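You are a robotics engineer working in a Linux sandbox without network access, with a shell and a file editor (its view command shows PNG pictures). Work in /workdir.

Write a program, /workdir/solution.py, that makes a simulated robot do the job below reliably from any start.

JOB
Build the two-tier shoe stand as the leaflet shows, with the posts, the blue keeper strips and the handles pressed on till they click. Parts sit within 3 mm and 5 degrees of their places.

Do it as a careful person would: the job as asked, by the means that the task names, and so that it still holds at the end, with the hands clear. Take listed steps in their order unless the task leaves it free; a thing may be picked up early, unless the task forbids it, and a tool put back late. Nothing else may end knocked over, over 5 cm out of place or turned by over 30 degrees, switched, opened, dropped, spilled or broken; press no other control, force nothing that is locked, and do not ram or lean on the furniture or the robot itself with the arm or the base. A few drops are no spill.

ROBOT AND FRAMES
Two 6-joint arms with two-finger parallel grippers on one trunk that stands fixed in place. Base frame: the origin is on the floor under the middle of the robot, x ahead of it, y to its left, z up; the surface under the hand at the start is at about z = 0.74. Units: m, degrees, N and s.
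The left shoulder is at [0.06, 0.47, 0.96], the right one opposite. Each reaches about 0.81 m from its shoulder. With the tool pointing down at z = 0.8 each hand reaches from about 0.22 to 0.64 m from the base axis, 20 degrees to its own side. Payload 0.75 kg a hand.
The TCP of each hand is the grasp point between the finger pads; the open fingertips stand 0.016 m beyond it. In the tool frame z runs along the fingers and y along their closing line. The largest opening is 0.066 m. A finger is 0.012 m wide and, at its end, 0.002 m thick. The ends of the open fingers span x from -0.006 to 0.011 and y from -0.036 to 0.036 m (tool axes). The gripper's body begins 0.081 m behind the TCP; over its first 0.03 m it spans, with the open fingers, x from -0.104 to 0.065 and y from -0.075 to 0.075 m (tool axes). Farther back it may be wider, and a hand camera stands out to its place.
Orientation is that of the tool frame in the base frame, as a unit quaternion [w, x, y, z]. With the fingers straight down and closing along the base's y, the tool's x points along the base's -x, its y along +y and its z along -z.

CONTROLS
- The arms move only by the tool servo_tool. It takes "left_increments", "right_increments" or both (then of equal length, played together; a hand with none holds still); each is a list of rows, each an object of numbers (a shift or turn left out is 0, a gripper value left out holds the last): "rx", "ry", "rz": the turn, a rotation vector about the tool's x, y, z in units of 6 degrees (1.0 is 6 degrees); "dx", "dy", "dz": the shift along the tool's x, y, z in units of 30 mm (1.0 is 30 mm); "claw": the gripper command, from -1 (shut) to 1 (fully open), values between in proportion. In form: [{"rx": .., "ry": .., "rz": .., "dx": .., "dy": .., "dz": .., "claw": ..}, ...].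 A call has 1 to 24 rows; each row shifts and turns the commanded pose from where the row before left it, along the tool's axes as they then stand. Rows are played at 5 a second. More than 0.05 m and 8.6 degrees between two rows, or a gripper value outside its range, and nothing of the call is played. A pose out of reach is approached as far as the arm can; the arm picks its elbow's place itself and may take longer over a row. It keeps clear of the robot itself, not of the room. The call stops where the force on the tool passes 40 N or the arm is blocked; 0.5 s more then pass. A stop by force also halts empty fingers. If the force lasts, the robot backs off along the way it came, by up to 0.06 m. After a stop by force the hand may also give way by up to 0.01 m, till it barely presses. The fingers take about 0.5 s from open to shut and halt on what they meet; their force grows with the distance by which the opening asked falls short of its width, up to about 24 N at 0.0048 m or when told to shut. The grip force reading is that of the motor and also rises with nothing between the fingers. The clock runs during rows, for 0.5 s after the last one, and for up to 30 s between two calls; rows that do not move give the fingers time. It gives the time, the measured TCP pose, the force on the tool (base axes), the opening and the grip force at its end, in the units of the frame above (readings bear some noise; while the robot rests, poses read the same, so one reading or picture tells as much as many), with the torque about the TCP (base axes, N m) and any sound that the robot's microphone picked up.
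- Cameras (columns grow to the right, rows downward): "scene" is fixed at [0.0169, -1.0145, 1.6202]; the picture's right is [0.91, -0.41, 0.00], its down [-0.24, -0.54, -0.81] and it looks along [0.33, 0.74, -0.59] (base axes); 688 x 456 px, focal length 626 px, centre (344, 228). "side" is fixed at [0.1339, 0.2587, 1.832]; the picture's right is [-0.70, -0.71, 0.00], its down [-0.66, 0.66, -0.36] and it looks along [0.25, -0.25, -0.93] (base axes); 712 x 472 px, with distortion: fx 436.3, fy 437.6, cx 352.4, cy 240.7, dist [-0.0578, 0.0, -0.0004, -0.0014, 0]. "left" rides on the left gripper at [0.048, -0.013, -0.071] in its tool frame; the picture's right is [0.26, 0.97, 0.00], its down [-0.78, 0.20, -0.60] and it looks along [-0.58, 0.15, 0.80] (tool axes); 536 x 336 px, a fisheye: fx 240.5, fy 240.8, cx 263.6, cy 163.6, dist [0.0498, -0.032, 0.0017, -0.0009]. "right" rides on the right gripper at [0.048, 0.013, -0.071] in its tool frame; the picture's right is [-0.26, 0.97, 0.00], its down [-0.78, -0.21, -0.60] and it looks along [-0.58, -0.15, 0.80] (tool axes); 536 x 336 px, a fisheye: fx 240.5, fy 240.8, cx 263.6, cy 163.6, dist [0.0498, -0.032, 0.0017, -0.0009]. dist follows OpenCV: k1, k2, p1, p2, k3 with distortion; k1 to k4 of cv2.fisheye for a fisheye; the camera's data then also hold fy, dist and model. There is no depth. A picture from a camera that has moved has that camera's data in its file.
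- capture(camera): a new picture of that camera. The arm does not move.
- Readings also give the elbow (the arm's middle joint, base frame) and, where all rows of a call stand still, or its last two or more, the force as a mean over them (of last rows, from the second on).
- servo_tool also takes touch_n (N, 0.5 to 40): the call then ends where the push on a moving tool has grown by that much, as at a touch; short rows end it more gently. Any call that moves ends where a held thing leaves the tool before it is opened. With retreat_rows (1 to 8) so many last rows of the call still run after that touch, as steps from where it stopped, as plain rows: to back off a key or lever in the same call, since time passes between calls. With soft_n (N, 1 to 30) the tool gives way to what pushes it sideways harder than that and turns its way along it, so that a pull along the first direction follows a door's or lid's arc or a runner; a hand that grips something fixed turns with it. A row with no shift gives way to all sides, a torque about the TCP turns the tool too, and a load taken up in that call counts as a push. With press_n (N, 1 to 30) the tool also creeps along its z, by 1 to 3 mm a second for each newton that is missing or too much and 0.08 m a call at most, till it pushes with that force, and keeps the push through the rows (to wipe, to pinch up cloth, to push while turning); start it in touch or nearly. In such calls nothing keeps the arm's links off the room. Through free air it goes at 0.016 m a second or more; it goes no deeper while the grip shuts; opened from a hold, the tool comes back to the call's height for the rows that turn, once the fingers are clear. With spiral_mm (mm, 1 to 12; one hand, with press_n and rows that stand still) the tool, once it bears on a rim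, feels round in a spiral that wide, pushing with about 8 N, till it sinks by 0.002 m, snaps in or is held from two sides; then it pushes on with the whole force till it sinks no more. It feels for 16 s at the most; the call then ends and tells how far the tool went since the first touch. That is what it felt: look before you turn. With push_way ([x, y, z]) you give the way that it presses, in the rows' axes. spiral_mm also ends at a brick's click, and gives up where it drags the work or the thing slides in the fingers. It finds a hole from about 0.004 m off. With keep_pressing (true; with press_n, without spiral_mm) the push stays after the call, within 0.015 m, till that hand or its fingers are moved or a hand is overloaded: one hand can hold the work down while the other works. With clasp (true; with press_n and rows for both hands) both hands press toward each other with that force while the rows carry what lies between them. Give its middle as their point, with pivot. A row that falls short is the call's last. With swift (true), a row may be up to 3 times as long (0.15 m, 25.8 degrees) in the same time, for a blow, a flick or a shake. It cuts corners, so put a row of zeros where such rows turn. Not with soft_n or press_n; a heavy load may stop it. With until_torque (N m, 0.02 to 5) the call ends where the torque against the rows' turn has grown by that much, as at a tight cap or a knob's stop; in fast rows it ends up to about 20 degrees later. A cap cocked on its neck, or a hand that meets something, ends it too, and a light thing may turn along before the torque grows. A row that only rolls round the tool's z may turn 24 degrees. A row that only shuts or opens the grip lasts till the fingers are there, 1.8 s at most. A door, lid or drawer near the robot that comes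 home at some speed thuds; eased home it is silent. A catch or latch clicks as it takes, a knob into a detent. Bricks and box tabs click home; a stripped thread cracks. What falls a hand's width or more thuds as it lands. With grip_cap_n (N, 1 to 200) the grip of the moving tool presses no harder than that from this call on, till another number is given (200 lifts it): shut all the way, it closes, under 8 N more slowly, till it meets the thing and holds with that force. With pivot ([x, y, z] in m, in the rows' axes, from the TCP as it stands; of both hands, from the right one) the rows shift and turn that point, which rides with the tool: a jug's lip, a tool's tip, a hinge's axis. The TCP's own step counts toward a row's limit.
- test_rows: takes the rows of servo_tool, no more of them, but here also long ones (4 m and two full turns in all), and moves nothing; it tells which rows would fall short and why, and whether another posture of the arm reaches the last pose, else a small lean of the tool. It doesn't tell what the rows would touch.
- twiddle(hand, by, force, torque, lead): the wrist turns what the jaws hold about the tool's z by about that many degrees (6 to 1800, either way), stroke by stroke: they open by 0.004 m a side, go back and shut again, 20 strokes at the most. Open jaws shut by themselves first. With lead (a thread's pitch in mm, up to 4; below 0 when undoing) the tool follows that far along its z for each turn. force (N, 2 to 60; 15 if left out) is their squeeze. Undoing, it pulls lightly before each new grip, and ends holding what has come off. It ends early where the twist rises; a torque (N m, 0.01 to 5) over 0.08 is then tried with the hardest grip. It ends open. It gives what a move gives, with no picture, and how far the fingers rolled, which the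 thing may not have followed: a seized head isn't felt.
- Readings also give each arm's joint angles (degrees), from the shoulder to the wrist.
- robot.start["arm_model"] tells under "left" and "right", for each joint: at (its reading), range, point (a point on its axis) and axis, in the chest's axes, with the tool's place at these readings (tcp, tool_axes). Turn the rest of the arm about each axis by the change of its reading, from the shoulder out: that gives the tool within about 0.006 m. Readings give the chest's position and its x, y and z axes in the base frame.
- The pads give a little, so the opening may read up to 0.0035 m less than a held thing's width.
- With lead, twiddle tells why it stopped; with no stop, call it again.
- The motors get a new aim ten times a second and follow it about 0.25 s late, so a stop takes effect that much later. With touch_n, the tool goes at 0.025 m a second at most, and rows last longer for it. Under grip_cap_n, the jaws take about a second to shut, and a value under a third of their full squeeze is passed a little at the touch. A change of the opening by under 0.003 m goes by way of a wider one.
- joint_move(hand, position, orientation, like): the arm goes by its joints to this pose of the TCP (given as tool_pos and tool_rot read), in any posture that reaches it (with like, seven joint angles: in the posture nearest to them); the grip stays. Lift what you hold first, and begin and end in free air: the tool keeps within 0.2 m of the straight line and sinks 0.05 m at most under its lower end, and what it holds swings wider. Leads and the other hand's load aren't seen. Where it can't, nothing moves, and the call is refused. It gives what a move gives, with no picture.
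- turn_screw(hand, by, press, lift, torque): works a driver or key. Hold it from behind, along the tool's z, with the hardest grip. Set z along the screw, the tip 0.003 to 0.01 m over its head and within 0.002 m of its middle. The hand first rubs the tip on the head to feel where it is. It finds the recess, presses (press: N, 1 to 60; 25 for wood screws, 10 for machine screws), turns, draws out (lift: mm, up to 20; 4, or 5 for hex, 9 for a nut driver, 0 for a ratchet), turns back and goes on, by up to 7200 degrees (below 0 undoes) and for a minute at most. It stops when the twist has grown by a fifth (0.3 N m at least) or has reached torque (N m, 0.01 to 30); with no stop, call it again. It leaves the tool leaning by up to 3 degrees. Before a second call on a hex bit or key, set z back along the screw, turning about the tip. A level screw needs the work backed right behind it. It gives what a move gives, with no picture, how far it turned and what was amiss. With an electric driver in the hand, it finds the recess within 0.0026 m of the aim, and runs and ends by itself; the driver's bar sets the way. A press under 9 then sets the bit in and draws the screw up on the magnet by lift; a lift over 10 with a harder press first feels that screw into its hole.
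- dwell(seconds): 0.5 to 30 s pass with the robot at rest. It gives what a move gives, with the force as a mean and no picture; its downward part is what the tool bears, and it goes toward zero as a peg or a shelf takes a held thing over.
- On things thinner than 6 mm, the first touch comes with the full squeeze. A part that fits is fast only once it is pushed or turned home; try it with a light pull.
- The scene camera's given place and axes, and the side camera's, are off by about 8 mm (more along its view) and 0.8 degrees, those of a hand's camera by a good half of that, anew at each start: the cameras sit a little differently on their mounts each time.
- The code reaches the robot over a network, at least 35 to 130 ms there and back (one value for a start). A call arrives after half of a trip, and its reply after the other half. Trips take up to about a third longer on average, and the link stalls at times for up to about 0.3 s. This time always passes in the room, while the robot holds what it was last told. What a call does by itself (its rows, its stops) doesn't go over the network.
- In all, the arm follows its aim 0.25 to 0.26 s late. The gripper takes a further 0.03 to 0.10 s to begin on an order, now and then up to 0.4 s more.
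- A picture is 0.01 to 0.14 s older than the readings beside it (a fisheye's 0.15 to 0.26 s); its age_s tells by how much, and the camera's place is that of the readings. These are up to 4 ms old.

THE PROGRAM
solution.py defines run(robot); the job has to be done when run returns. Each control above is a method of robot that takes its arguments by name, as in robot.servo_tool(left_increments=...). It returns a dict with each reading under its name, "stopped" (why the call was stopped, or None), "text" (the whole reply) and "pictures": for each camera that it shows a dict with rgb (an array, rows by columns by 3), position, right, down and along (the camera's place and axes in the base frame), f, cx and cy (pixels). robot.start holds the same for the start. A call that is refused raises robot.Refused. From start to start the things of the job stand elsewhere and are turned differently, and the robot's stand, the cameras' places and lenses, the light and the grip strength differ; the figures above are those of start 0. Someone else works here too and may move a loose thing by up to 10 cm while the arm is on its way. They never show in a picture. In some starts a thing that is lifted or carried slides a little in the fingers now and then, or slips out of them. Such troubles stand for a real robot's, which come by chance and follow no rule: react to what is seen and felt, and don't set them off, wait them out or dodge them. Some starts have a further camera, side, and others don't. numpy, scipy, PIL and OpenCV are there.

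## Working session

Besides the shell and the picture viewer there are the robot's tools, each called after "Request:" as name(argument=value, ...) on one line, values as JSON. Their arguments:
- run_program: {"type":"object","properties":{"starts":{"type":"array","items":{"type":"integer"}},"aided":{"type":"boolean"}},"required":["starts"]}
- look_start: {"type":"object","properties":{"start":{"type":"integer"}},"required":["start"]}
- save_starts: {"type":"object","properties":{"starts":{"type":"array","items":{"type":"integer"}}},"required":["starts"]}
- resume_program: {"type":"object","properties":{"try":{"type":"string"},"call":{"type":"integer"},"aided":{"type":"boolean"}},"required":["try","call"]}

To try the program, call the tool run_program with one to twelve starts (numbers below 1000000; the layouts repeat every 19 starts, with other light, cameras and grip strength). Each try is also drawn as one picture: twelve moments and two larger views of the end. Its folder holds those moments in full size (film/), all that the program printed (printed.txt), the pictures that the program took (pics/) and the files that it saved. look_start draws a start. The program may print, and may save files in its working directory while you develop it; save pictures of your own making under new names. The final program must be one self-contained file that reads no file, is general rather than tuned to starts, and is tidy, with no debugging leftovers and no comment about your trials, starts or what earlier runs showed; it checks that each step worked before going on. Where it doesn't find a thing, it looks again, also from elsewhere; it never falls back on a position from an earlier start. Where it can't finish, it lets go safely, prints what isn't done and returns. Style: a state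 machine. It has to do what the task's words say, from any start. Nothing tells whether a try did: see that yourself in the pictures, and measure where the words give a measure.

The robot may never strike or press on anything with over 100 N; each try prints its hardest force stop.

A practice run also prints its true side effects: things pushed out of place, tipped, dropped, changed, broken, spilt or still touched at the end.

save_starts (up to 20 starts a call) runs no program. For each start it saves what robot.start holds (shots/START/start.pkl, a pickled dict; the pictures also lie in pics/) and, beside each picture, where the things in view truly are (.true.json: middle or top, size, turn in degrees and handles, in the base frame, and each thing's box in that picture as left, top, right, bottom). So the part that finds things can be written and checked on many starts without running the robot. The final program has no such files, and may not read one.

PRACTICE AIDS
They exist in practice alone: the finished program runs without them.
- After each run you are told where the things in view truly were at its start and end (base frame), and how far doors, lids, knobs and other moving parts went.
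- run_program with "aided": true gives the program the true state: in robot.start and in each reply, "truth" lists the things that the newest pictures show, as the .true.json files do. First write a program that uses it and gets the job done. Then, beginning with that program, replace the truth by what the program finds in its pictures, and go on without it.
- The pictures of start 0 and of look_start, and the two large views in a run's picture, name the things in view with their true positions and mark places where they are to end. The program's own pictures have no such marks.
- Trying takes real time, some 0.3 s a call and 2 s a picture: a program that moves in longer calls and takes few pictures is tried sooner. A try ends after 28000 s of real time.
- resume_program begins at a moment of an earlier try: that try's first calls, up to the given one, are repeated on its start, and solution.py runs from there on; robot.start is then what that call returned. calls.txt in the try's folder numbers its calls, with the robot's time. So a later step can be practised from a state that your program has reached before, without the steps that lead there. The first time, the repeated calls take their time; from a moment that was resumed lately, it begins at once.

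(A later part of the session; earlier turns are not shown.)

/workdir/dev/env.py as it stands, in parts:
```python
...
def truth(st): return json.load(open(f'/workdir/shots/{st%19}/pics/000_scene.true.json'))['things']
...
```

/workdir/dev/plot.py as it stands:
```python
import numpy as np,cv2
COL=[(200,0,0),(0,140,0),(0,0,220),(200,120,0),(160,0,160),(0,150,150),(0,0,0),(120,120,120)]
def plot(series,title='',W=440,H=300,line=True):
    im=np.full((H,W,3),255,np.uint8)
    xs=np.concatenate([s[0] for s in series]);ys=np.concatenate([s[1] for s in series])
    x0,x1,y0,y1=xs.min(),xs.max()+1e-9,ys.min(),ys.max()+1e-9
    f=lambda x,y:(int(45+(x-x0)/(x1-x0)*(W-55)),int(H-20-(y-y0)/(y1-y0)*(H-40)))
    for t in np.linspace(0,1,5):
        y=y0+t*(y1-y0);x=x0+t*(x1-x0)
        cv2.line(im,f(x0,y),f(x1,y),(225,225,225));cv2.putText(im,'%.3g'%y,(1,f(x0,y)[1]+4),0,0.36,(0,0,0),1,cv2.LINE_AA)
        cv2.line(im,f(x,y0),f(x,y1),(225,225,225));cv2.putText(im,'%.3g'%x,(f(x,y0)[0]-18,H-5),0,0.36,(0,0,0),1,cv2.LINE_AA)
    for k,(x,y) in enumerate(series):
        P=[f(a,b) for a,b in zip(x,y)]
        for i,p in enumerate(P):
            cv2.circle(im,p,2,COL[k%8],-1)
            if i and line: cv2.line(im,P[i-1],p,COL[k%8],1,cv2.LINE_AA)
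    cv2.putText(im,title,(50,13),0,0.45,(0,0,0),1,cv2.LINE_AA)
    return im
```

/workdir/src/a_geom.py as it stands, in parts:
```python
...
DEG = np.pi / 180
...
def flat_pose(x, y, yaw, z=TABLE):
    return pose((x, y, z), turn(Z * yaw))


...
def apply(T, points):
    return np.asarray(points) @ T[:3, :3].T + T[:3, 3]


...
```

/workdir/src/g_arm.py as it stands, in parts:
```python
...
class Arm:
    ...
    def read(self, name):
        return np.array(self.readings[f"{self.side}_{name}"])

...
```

```bash
cd /workdir; cat src/g_arm.py dev/env.py dev/tail.py dev/mock.py; cat /tmp/exp.py
```

```text
# ------------------------------------------------------------------ the arms

OPEN = 0.066
PAD_X = 3.5 * MM  # the middle of the finger pads, across the tool


class Setback(Exception):
    """A step that did not work."""


def hand_spheres(opening):
    """Centres and radii of spheres that fill the hand; each radius includes the room that this bit needs."""
    finger = mm((1.5, 1.5, 13.5, 2.2), (6, 1.5, 13.5, 2.2), (-1, 3, 6, 3.5), (7.5, 3, 6, 3.5), (-3, 5, -4, 6),
                (8.5, 5, -4, 6), (-5, 9, -17, 10), (9, 9, -17, 10), (-8, 13, -35, 15), (14, 13, -35, 16),
                (-10, 16, -58, 20), (16, 16, -58, 22))
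    finger[:, 1] += opening / 2
    body = [(0, y, -98, 28) for y in (-58, -30, 30, 58)] + [(46, y, -85, 28) for y in (-13, 13)]
    body += [(0, 0, z, 48) for z in (-115, -155, -200)] + [(-50, 0, -135, 28)]
    body += [(-80, y, -122, 36) for y in (-14, 14)]
    return np.vstack([finger, finger * (1, -1, 1, 1), mm(*body)])


def joint_lag(q, way):
    """How far friction and weight keep each joint from its aim after it has moved that way."""
    wrist = forward(0 * X, q)[0] @ (0, 0, -HAND, 1)
    lifting = 0.9 + 8 * norm(wrist[:2]) ** 2
    return DEG * np.where(way > 0, (-0.13, 0.2, -0.05, -0.16, -0.16, -0.14), (0.13, lifting, 0.75, 0.16, 0.16, 0.14))


class Arm:
    """One arm: its readings, its calibrated model, its camera and what it holds."""

    def __init__(self, robot, side, readings):
        self.robot, self.side, self.readings = robot, side, readings
        self.sign = 1 if side == "left" else -1
        self.shoulder = np.array(readings["chest position"]) + (0.06, 0.47 * self.sign, 0)
        picture = robot.start["pictures"][side]
        self.model = ArmModel(self.shoulder, inverse(self.stated_pose()) @ View(picture).T)
        self.aim, self.way = self.joints(), np.ones(6)
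        self.opening = OPEN
        self.table_colour = None
        self.load = self.grasp = None

    def read(self, name):
        return np.array(self.readings[f"{self.side}_{name}"])

    def stated_pose(self):
        return pose(self.read("tool_pos"), Rotation.from_quat(np.roll(self.read("tool_rot"), -1)).as_matrix())

    def joints(self):
        """The joint angles, refined by the finer reading of the tool's pose."""
        q = self.read("joint angles")[[0, 1, 3, 4, 5, 6]] * np.where([1, 0, 0, 1, 0, 1], -self.sign, 1) * DEG
        weights = np.repeat([7.0, 0.8], 3)
        miss = difference(self.stated_pose(), forward(self.shoulder, q)[0]) * weights
        slopes = jacobian(q) * weights[:, None]
        return q + np.linalg.solve(slopes.T @ slopes + np.eye(6), slopes.T @ miss)

    @property
    def T(self):
        return self.model.tool(self.joints())

    def spheres(self, q, opening=None):
        """Centres and radii of spheres that fill the hand and the arm in an array of postures."""
        hand = hand_spheres(self.opening if opening is None else opening)
        T, elbow = forward(0 * X, q + self.model.offsets)
        shares = np.linspace(0, 0.85, 7)[:, None]
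        elbow, wrist = elbow[..., None, :], apply_each(T, -HAND * Z[None])
        centres = np.concatenate([apply_each(T, hand[:, :3]), elbow + shares * (wrist - elbow)], axis=-2)
        return apply(self.model.foot, centres), np.r_[hand[:, 3], np.full(len(shares), 0.05)]

    def hold(self, part):
        """Notes that the part, as it now stands, is fast in this hand."""
        self.load, self.grasp = part, inverse(part.T) @ self.T

    def _note(self, reply):
        self.readings.update(reply)
        if self.load:
            self.load.T = self.T @ inverse(self.grasp)
        return reply

    def look(self):
        view = View(self.robot.capture(camera=self.side)["pictures"][self.side], self.table_colour, self.joints())
        view.T = self.model.camera(view.joints)
        return view

    def restate_aim(self):
        """Gives the aim as an absolute pose, so that errors of the relative steps don't pile up."""
        T = forward(self.shoulder, self.aim)[0]
        quaternion = np.roll(Rotation.from_matrix(T[:3, :3]).as_quat(), 1)
        try:
            self._note(self.robot.joint_move(hand=self.side, position=T[:3, 3].tolist(),
                                             orientation=quaternion.tolist()))
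        except self.robot.Refused:
            self._note(self.robot.dwell(seconds=0.5))

    def play(self, aims, opening=None):
        """Sends the motors through these joint aims, one a row, and tells whether something clicked."""
        poses = forward(self.shoulder, np.vstack([self.aim, aims]))[0]
        rows = []
        for step in inverse(poses[:-1]) @ poses[1:]:
            shift, spun = step[:3, 3] / 0.03, turn_vector(step[:3, :3]) / (6 * DEG)
            count = int(max(norm(shift), norm(spun)) / 1.4) + 1
            rows += [np.r_[turn(-spun * 6 * DEG * k / count) @ shift, spun] / count for k in range(count)]
        rows = [dict(zip(("dx", "dy", "dz", "rx", "ry", "rz"), row.tolist())) for row in rows]
        if opening is not None:
            rows[0]["claw"], self.opening = 2 * opening / OPEN - 1, opening
        self.aim, clicked = np.array(aims[-1]), False
        for first in range(0, len(rows), 24):
            reply = self._note(self.robot.servo_tool(**{f"{self.side}_increments": rows[first:first + 24]}))
            clicked |= "click" in reply["text"]
            if reply["stopped"]:
                self.aim = self.joints()
                raise Setback(f"the {self.side} arm was stopped: {reply['stopped']}")
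        return clicked

    def follow(self, postures, opening=None):
        """Goes through the postures, one a row, leading each joint by its expected lag."""
        aims, last = [], self.joints()
        for q in postures:
            self.way = np.where(abs(q - last) > 0.05 * DEG, np.sign(q - last), self.way)
            aims.append(q - joint_lag(q, self.way))
            last = q
        return self.play(aims, opening)

    def line(self, goal, step=12 * MM, opening=None):
        """Moves the tool straight to a pose."""
        start = self.T
        change = difference(goal, start)
        count = int(max(norm(change[:3]) / step, norm(change[3:]) / (4 * DEG))) + 1
        poses = np.array([nudged(start, change * (k + 1) / count) for k in range(count)])
        return self.follow(self.model.joints(poses), opening)

    def correct(self, goal, gain=0.85):
        """Shifts the aim by what the tool is still off a nearby pose."""
        q = self.joints()
        miss = self.model.joints(goal) - q
        way = np.where(abs(miss) > np.array([0.03, 0.2, 0.08, 0.08, 0.08, 0.08]) * DEG, np.sign(miss), self.way)
        reversal = 0.8 * (joint_lag(q, self.way) - joint_lag(q, way))
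        self.way = way
        return self.play([self.aim + gain * miss + reversal] * 2)

    def settle(self, goal, points, tolerance, height_tolerance=1.5 * MM, tries=4):
        """Corrects the pose until these points of the tool are near their places."""
        for _ in range(tries):
            miss = apply(goal, points) - apply(self.T, points)
            if norm(miss[:, :2]).max() < tolerance and abs(miss[:, 2]).max() < height_tolerance:
                return
            self.correct(goal)

    def set_opening(self, opening):
        self.play([self.aim] * 3, opening)
        self.opening = max(opening, float(self.read("grip_width")))

import sys,pickle,time,json,glob,os
sys.path.insert(0,'/workdir/dev')
from mont import mont
from plot import plot
CENTRE_SHIFT=0
for f in sorted(glob.glob('/workdir/src/*.py'))+['/workdir/dev/pshapes.py']: exec(compile(open(f).read(),f,'exec'))
np.set_printoptions(linewidth=200,suppress=True,precision=3)
def overlay(view,edges,scale=2):
    im=cv2.resize(np.clip(view.raw*1.3,0,255).astype(np.uint8),None,fx=scale,fy=scale,interpolation=cv2.INTER_CUBIC)
    for e in edges:
        if e.view is not view: continue
        P=(view.project(apply(e.part.T,e.point))+.5)*scale-.5;m=e.misses()
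        for p,f,mm,pol in zip(P,e.found,m,e.polarity):
            c=((0,255,0) if pol else (0,255,255)) if f and abs(mm)<1 else ((255,0,0) if pol else (255,150,0))
            cv2.circle(im,(int(round(p[0]*16)),int(round(p[1]*16))),12,c,-1,cv2.LINE_AA,4)
    return im
def Q(r,side):
    sg=1 if side=='right' else -1;sh=np.array([.06,-.47*sg,.96])
    q=np.array(r[side+'_joint angles'])[[0,1,3,4,5,6]]*[sg,1,1,sg,1,sg]*DEG
    w,x,y,z=r[side+'_tool_rot'];T=pose(r[side+'_tool_pos'],Rotation.from_quat([x,y,z,w]).as_matrix())
    J=jacobian(q);d=difference(T,forward(sh,q)[0]);W=np.array([1/1e-4]*3+[1/(.05*DEG)]*3)
    return q+np.linalg.lstsq(np.vstack([J*W[:,None],np.eye(6)/(.04*DEG)]),np.r_[d*W,np.zeros(6)],rcond=None)[0]
def truth(st): return json.load(open(f'/workdir/shots/{st%19}/pics/000_scene.true.json'))['things']
def trace(*a): print(*a)


# ======== development harness (not part of the final program)
import pickle as _pk, signal as _sg, time as _tm, traceback as _tb
_real_run = run
NOTES = []
class _Proxy:
    def __init__(s, r):
        s._r = r; s.start = r.start; s.Refused = r.Refused; s.t0 = _tm.time()
        s.log = [('start', {}, s._strip(r.start), 0)]
    def _strip(s, rep):
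        rep = dict(rep)
        if rep.get('pictures'): rep['pictures'] = {c: {k: v for k, v in p.items() if k != 'rgb'} for c, p in rep['pictures'].items()}
        return rep
    def __getattr__(s, name):
        f = getattr(s._r, name)
        def call(**kw):
            try: rep = f(**kw)
            except s.Refused as e:
                s.log.append((name, kw, {'refused': str(e)}, _tm.time() - s.t0)); raise
            s.log.append((name, kw, s._strip(rep), _tm.time() - s.t0))
            return rep
        return call
class _Watchdog(BaseException): pass
def _bark(*a): raise _Watchdog()
def run(robot):
    global PROXY
    PROXY = p = _Proxy(robot)
    _sg.signal(_sg.SIGALRM, _bark); _sg.alarm(globals().get('LIMIT', 900))
    try: _real_run(p)
    except _Watchdog: print('WATCHDOG', _tb.format_exc()[-500:])
    except Exception: print('CRASH', _tb.format_exc()[-900:])
    finally:
        _sg.alarm(0); _pk.dump((p.log, NOTES), open('log.pkl', 'wb')); print('real %.0f s, cpu %.0f s' % (_tm.time() - p.t0, _tm.process_time()))
import sys,pickle,numpy as np,os
sys.path.insert(0,'/workdir');os.chdir('/tmp')
import solution as S
class R:
    Refused=KeyError
    def __init__(s,st):
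        s.start=pickle.load(open(f'/workdir/shots/{st}/start.pkl','rb'));s.rd=dict(s.start);s.T={};s.n=0
        for sd in ('left','right'): s.T[sd]=S.pose(s.rd[sd+'_tool_pos'],S.Rotation.from_quat(np.roll(s.rd[sd+'_tool_rot'],-1)).as_matrix())
    def rep(s):
        for sd,sg in (('left',1),('right',-1)):
            T=s.T[sd];q=S.backward(np.array([.06,.47*sg,.96]),T)
            if not S.within_range(q): print('range',sd,np.round(q/S.DEG))
            s.rd.update({sd+'_tool_pos':T[:3,3].tolist(),sd+'_tool_rot':np.roll(S.Rotation.from_matrix(T[:3,:3]).as_quat(),1).tolist(),sd+'_joint angles':np.insert(q/S.DEG*np.where([1,0,0,1,0,1],-sg,1),2,0).tolist()})
        return {**s.rd,'stopped':None,'text':''}
    def servo_tool(s,**k):
        for sd in s.T:
            for r in k.get(sd+'_increments',[]):
                d=np.array([r['d'+c] for c in 'xyz'])*.03;w=np.array([r['r'+c] for c in 'xyz'])*6*S.DEG
                assert S.norm(d)<.05 and S.norm(w)<8.6*S.DEG;s.T[sd]=s.T[sd]@S.pose(d,S.turn(w));s.n+=1
        return s.rep()
    def joint_move(s,hand,position,orientation):
        T=S.pose(position,S.Rotation.from_quat(np.roll(orientation,-1)).as_matrix())
        if S.norm(S.difference(T,s.T[hand]))>3e-3: print('drift',S.difference(T,s.T[hand]))
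        s.T[hand]=T;return s.rep()
    def capture(s,camera): return s.start
r=R(0);S.run(r);print('rows',r.n)
LIMIT=500
SURVEY=[(0.36,0.03,1.0,-10,0,0),(0.43,0.09,1.0,45,12,-35),(0.41,0.12,1.05,0,0,80),(0.45,0.25,1.02,0,0,-15),(0.49,0.41,1.02,0,0,-85),
        (0.40,0.20,1.03,55,35,0),(0.26,0.2,1.05,0,0,-10),(0.28,0.42,1.07,0,-8,-25)]
def run(robot):
    rd=dict(robot.start);arms=[Arm(robot,s,rd) for s in ('left','right')]
    def post(a,p):
        x,y,z,h,l,r=p;return a.model.joints(pose((x,y*a.sign,z),tool_axes(-a.sign*h*DEG,l*DEG,-a.sign*r*DEG)))
    def go(a,q):
        q0=a.joints();n=int(max(abs(q-q0).max()/(7*DEG),norm(a.model.tool(q)[:3,3]-a.T[:3,3])/.035))+1
        a.follow(np.linspace(q0,q,n+1)[1:]);a.restate_aim()
    for a in arms: a.restate_aim()
    go(arms[1],post(arms[1],SURVEY[-1]))
    for a in arms:
        for p in SURVEY:
            go(a,post(a,p));r=robot.capture(camera=a.side);NOTES.append((a.side,a.joints(),r['pictures'][a.side]))
    a=arms[0];q0=a.aim.copy()
    for i in range(24):
        a.aim=q0+np.array([-1,1,-1,1,1,1])*i*.15*DEG;a.restate_aim();NOTES.append(('jm',a.joints(),a.aim.copy()))
```

View /workdir/start0/pics/000_scene.png

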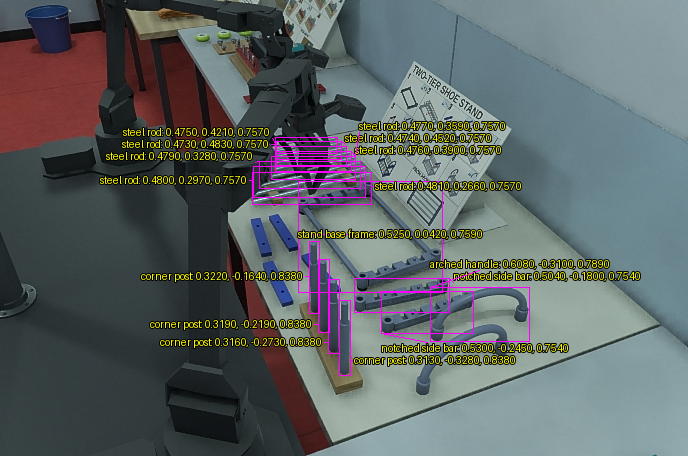

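View /workdir/start0/pics/000_side.png

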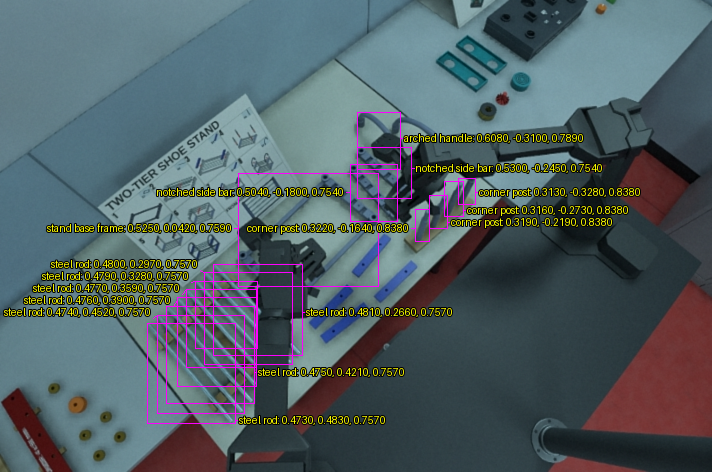

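```bash
cd /workdir; export OMP_NUM_THREADS=1 OPENBLAS_NUM_THREADS=1; cat > /tmp/l.py <<'E'
import json
for st in range(19):
    th=json.load(open(f'/workdir/shots/{st}/pics/000_scene.true.json'))['things']
    if st==0:
        for t in th: print({k:v for k,v in t.items() if k!='box'})
E
python3 /tmp/l.py; python3 - <<'E'
import pickle
log,notes=pickle.load(open('/workdir/runs/008_start22/log.pkl','rb'))
for l in log[1:4]: print(l[0], l[2].keys()); print(l[2]['text'])
E
```

```text
{'name': 'stand base frame', 'centre': [0.525, 0.042, 0.759], 'size': [0.334, 0.204, 0.038], 'yaw': -87.0, 'tilt': 0, 'foot_top_z': [0.74, 0.778]}
{'name': 'steel rod', 'centre': [0.473, 0.483, 0.757], 'size': [0.324, 0.01, 0.01], 'yaw': 2.0, 'tilt': 11, 'foot_top_z': [0.751, 0.763]}
{'name': 'steel rod', 'centre': [0.474, 0.452, 0.757], 'size': [0.324, 0.01, 0.01], 'yaw': 2.0, 'tilt': 11, 'foot_top_z': [0.751, 0.763]}
{'name': 'steel rod', 'centre': [0.475, 0.421, 0.757], 'size': [0.324, 0.01, 0.01], 'yaw': 2.0, 'tilt': 11, 'foot_top_z': [0.751, 0.763]}
{'name': 'steel rod', 'centre': [0.476, 0.39, 0.757], 'size': [0.324, 0.01, 0.01], 'yaw': 2.0, 'tilt': 11, 'foot_top_z': [0.751, 0.763]}
{'name': 'steel rod', 'centre': [0.477, 0.359, 0.757], 'size': [0.324, 0.01, 0.01], 'yaw': 2.0, 'tilt': 11, 'foot_top_z': [0.751, 0.763]}
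{'name': 'steel rod', 'centre': [0.479, 0.328, 0.757], 'size': [0.324, 0.01, 0.01], 'yaw': 2.0, 'tilt': 11, 'foot_top_z': [0.751, 0.763]}
{'name': 'steel rod', 'centre': [0.48, 0.297, 0.757], 'size': [0.324, 0.01, 0.01], 'yaw': 2.0, 'tilt': 11, 'foot_top_z': [0.751, 0.763]}
{'name': 'steel rod', 'centre': [0.481, 0.266, 0.757], 'size': [0.324, 0.01, 0.01], 'yaw': 2.0, 'tilt': 11, 'foot_top_z': [0.751, 0.763]}
{'name': 'notched side bar', 'centre': [0.504, -0.18, 0.754], 'size': [0.024, 0.203, 0.028], 'yaw': -96.0, 'tilt': 0, 'foot_top_z': [0.74, 0.768]}
{'name': 'notched side bar', 'centre': [0.53, -0.245, 0.754], 'size': [0.024, 0.203, 0.028], 'yaw': -90.0, 'tilt': 0, 'foot_top_z': [0.74, 0.768]}
{'name': 'corner post', 'centre': [0.322, -0.164, 0.838], 'size': [0.018, 0.018, 0.184], 'yaw': 87.0, 'tilt': 0, 'foot_top_z': [0.746, 0.929]}
{'name': 'corner post', 'centre': [0.319, -0.219, 0.838], 'size': [0.018, 0.018, 0.184], 'yaw': 87.0, 'tilt': 0, 'foot_top_z': [0.746, 0.929]}
{'name': 'corner post', 'centre': [0.316, -0.273, 0.838], 'size': [0.018, 0.018, 0.184], 'yaw': 87.0, 'tilt': 0, 'foot_top_z': [0.746, 0.929]}
{'name': 'corner post', 'centre': [0.313, -0.328, 0.838], 'size': [0.018, 0.018, 0.184], 'yaw': 87.0, 'tilt': 0, 'foot_top_z': [0.746, 0.929]}
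{'name': 'arched handle', 'centre': [0.608, -0.31, 0.789], 'size': [0.024, 0.204, 0.099], 'yaw': -97.0, 'tilt': 0, 'foot_top_z': [0.74, 0.839]}
joint_move dict_keys(['stopped', 'text', 'time_s', 'left_tool_pos', 'left_tool_rot', 'left_contact_force', 'left_moment', 'left_grip_width', 'left_finger_force', 'left_joint angles', 'left_elbow', 'right_tool_pos', 'right_tool_rot', 'right_contact_force', 'right_moment', 'right_grip_width', 'right_finger_force', 'right_joint angles', 'right_elbow', 'chest position', 'chest axes', 'pictures'])
time_s: 0.9
left_tool_pos: [0.2837, 0.0626, 1.0489]
left_tool_rot: [-0.004, 0.001, 1.0, 0.009]
left_contact_force: [0.2, -0.7, 1.7]
left_moment: [-0.05, -0.03, -0.03]
left_grip_width: 0.066
left_finger_force: 0.1
left_joint angles: [61.3, 22.7, 0.0, 60.6, 0.0, 97.8, 61.1]
left_elbow: [0.1421, 0.32, 1.2141]
right_tool_pos: [0.3677, -0.1987, 0.9927]
right_tool_rot: [-0.003, -0.002, 1.0, -0.005]
right_contact_force: [-1.4, -1.2, -0.8]
right_moment: [0.19, -0.08, 0.02]
right_grip_width: 0.066
right_finger_force: 0.1
right_joint angles: [41.5, 11.2, 0.0, 88.4, -0.2, 81.1, 41.3]
right_elbow: [0.148, -0.393, 1.243]
chest position: [-0.0, -0.0001, 0.96]
chest axes: [[1.0, 0.0, 0.0], [0.0, 1.0, 0.0], [0.0, 0.0, 1.0]]
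joint_move dict_keys(['stopped', 'text', 'time_s', 'left_tool_pos', 'left_tool_rot', 'left_contact_force', 'left_moment', 'left_grip_width', 'left_finger_force', 'left_joint angles', 'left_elbow', 'right_tool_pos', 'right_tool_rot', 'right_contact_force', 'right_moment', 'right_grip_width', 'right_finger_force', 'right_joint angles', 'right_elbow', 'chest position', 'chest axes', 'pictures'])
time_s: 1.7
left_tool_pos: [0.2835, 0.0627, 1.0483]
left_tool_rot: [-0.004, 0.001, 1.0, 0.009]
left_contact_force: [0.5, 0.6, 2.6]
left_moment: [0.03, 0.03, -0.02]
left_grip_width: 0.066
left_finger_force: 0.1
left_joint angles: [61.3, 22.8, 0.0, 60.6, 0.0, 97.8, 61.1]
left_elbow: [0.1421, 0.32, 1.2141]
right_tool_pos: [0.3677, -0.1987, 0.9922]
right_tool_rot: [-0.004, -0.002, 1.0, -0.006]
right_contact_force: [0.0, 0.3, 2.7]
right_moment: [0.01, -0.02, -0.01]
right_grip_width: 0.066
right_finger_force: 0.2
right_joint angles: [41.5, 11.3, 0.0, 88.4, -0.2, 81.1, 41.3]
right_elbow: [0.148, -0.392, 1.2419]
chest position: [-0.0, -0.0001, 0.96]
chest axes: [[1.0, 0.0, 0.0], [0.0, 1.0, 0.0], [0.0, 0.0, 1.0]]
servo_tool dict_keys(['stopped', 'text', 'time_s', 'left_tool_pos', 'left_tool_rot', 'left_contact_force', 'left_moment', 'left_grip_width', 'left_finger_force', 'left_joint angles', 'left_elbow', 'right_tool_pos', 'right_tool_rot', 'right_contact_force', 'right_moment', 'right_grip_width', 'right_finger_force', 'right_joint angles', 'right_elbow', "right joints allow a turn about the tool's z of", 'chest position', 'chest axes', 'pictures'])
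time_s: 4.1
left_tool_pos: [0.2834, 0.0627, 1.0478]
left_tool_rot: [-0.005, 0.001, 1.0, 0.01]
left_contact_force: [0.4, 0.5, 1.9]
left_moment: [0.02, 0.02, -0.03]
left_grip_width: 0.066
left_finger_force: 0.0
left_joint angles: [61.3, 22.8, 0.0, 60.7, 0.0, 97.8, 61.1]
left_elbow: [0.1422, 0.32, 1.2129]
right_tool_pos: [0.2816, -0.4206, 1.0712]
right_tool_rot: [-0.065, -0.216, 0.974, 0.014]
right_contact_force: [7.8, 1.6, 2.9]
right_moment: [-0.03, -0.24, 0.0]
right_grip_width: 0.066
right_finger_force: 0.0
right_joint angles: [11.3, -20.0, 0.0, 108.7, 1.5, 98.8, -13.6]
right_elbow: [0.0142, -0.4789, 1.2618]
right joints allow a turn about the tool's z of: [180.0, -160.0]
chest position: [-0.0, -0.0001, 0.96]
chest axes: [[1.0, 0.0, 0.0], [0.0, 1.0, 0.0], [0.0, 0.0, 1.0]]
```

```bash
cd /workdir; export OMP_NUM_THREADS=1 OPENBLAS_NUM_THREADS=1; cat > /tmp/leaf.py <<'E'
exec(open('/workdir/dev/env.py').read())
ims=[]
for st in range(19):
    s=pickle.load(open(f'/workdir/shots/{st}/start.pkl','rb'));p=s['pictures']['scene']
    fr=[t for t in truth(st) if 'frame' in t['name']][0]
    F=flat_pose(*fr['centre'][:2],(fr['yaw']+90)*DEG)
    R=np.array([p['right'],p['down'],p['along']])
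    def pr(P):
        L=(P-p['position'])@R.T;return L[:,:2]/L[:,2:]*p['f']+(p['cx'],p['cy'])
    im=np.ascontiguousarray(p['rgb']).astype(np.uint8).copy()
    q=pr(apply(F,[(0.14,-.2,0),(0.14,.2,0),(0.14+.1,.2,.29),(0.14+.1,-.2,.29)]))
    cv2.polylines(im,[q.round().astype(np.int32)],True,(255,0,0),1)
    q2=pr(apply(F,[(0.09,-.155,0),(0.09,.155,0),(-.09,.155,0),(-.09,-.155,0)]))
    cv2.polylines(im,[q2.round().astype(np.int32)],True,(0,255,0),1)
    c=np.vstack([q,q2]);lo=c.min(0)-25;hi=c.max(0)+25;m=(lo+hi)/2;h=(hi-lo).max()/2
    M=np.array([[130/h,0,130-m[0]*130/h],[0,130/h,130-m[1]*130/h]])
    ims.append(cv2.warpAffine(im,M,(260,260)))
ims.append(ims[0]*0)
cv2.imwrite('/workdir/v/m.png',np.vstack([np.hstack(ims[i:i+5]) for i in range(0,20,5)])[...,::-1])
E
python3 /tmp/leaf.py; cat dev/mont.py
```

```text
import cv2,numpy as np,pickle,sys
def mont(ims,cols=3,labels=None,out='/workdir/v/m.png',scale=1):
    ims=[cv2.resize(i,None,fx=scale,fy=scale,interpolation=cv2.INTER_CUBIC) if scale!=1 else i.copy() for i in ims]
    H=max(i.shape[0] for i in ims);W=max(i.shape[1] for i in ims)
    ims=[np.ascontiguousarray(np.pad(i,((0,H-i.shape[0]),(0,W-i.shape[1]),(0,0)))) for i in ims]
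    if labels:
        for i,l in zip(ims,labels): cv2.putText(i,str(l),(4,18),0,0.55,(255,255,0),1,cv2.LINE_AA)
    while len(ims)%cols: ims.append(np.zeros_like(ims[0]))
    cv2.imwrite(out,np.vstack([np.hstack(ims[i:i+cols]) for i in range(0,len(ims),cols)])[:,:,::-1])
if __name__=='__main__':
    LOG=pickle.load(open(sys.argv[1]+'/log.pkl','rb'))[0]
    idx=eval(sys.argv[2])
    mont([list(LOG[i][2]['pictures'].values())[0]['rgb'] for i in idx],int(sys.argv[3]),[f'{i} {LOG[i][0]}' for i in idx],scale=float(sys.argv[4]) if len(sys.argv)>4 else 1)
```

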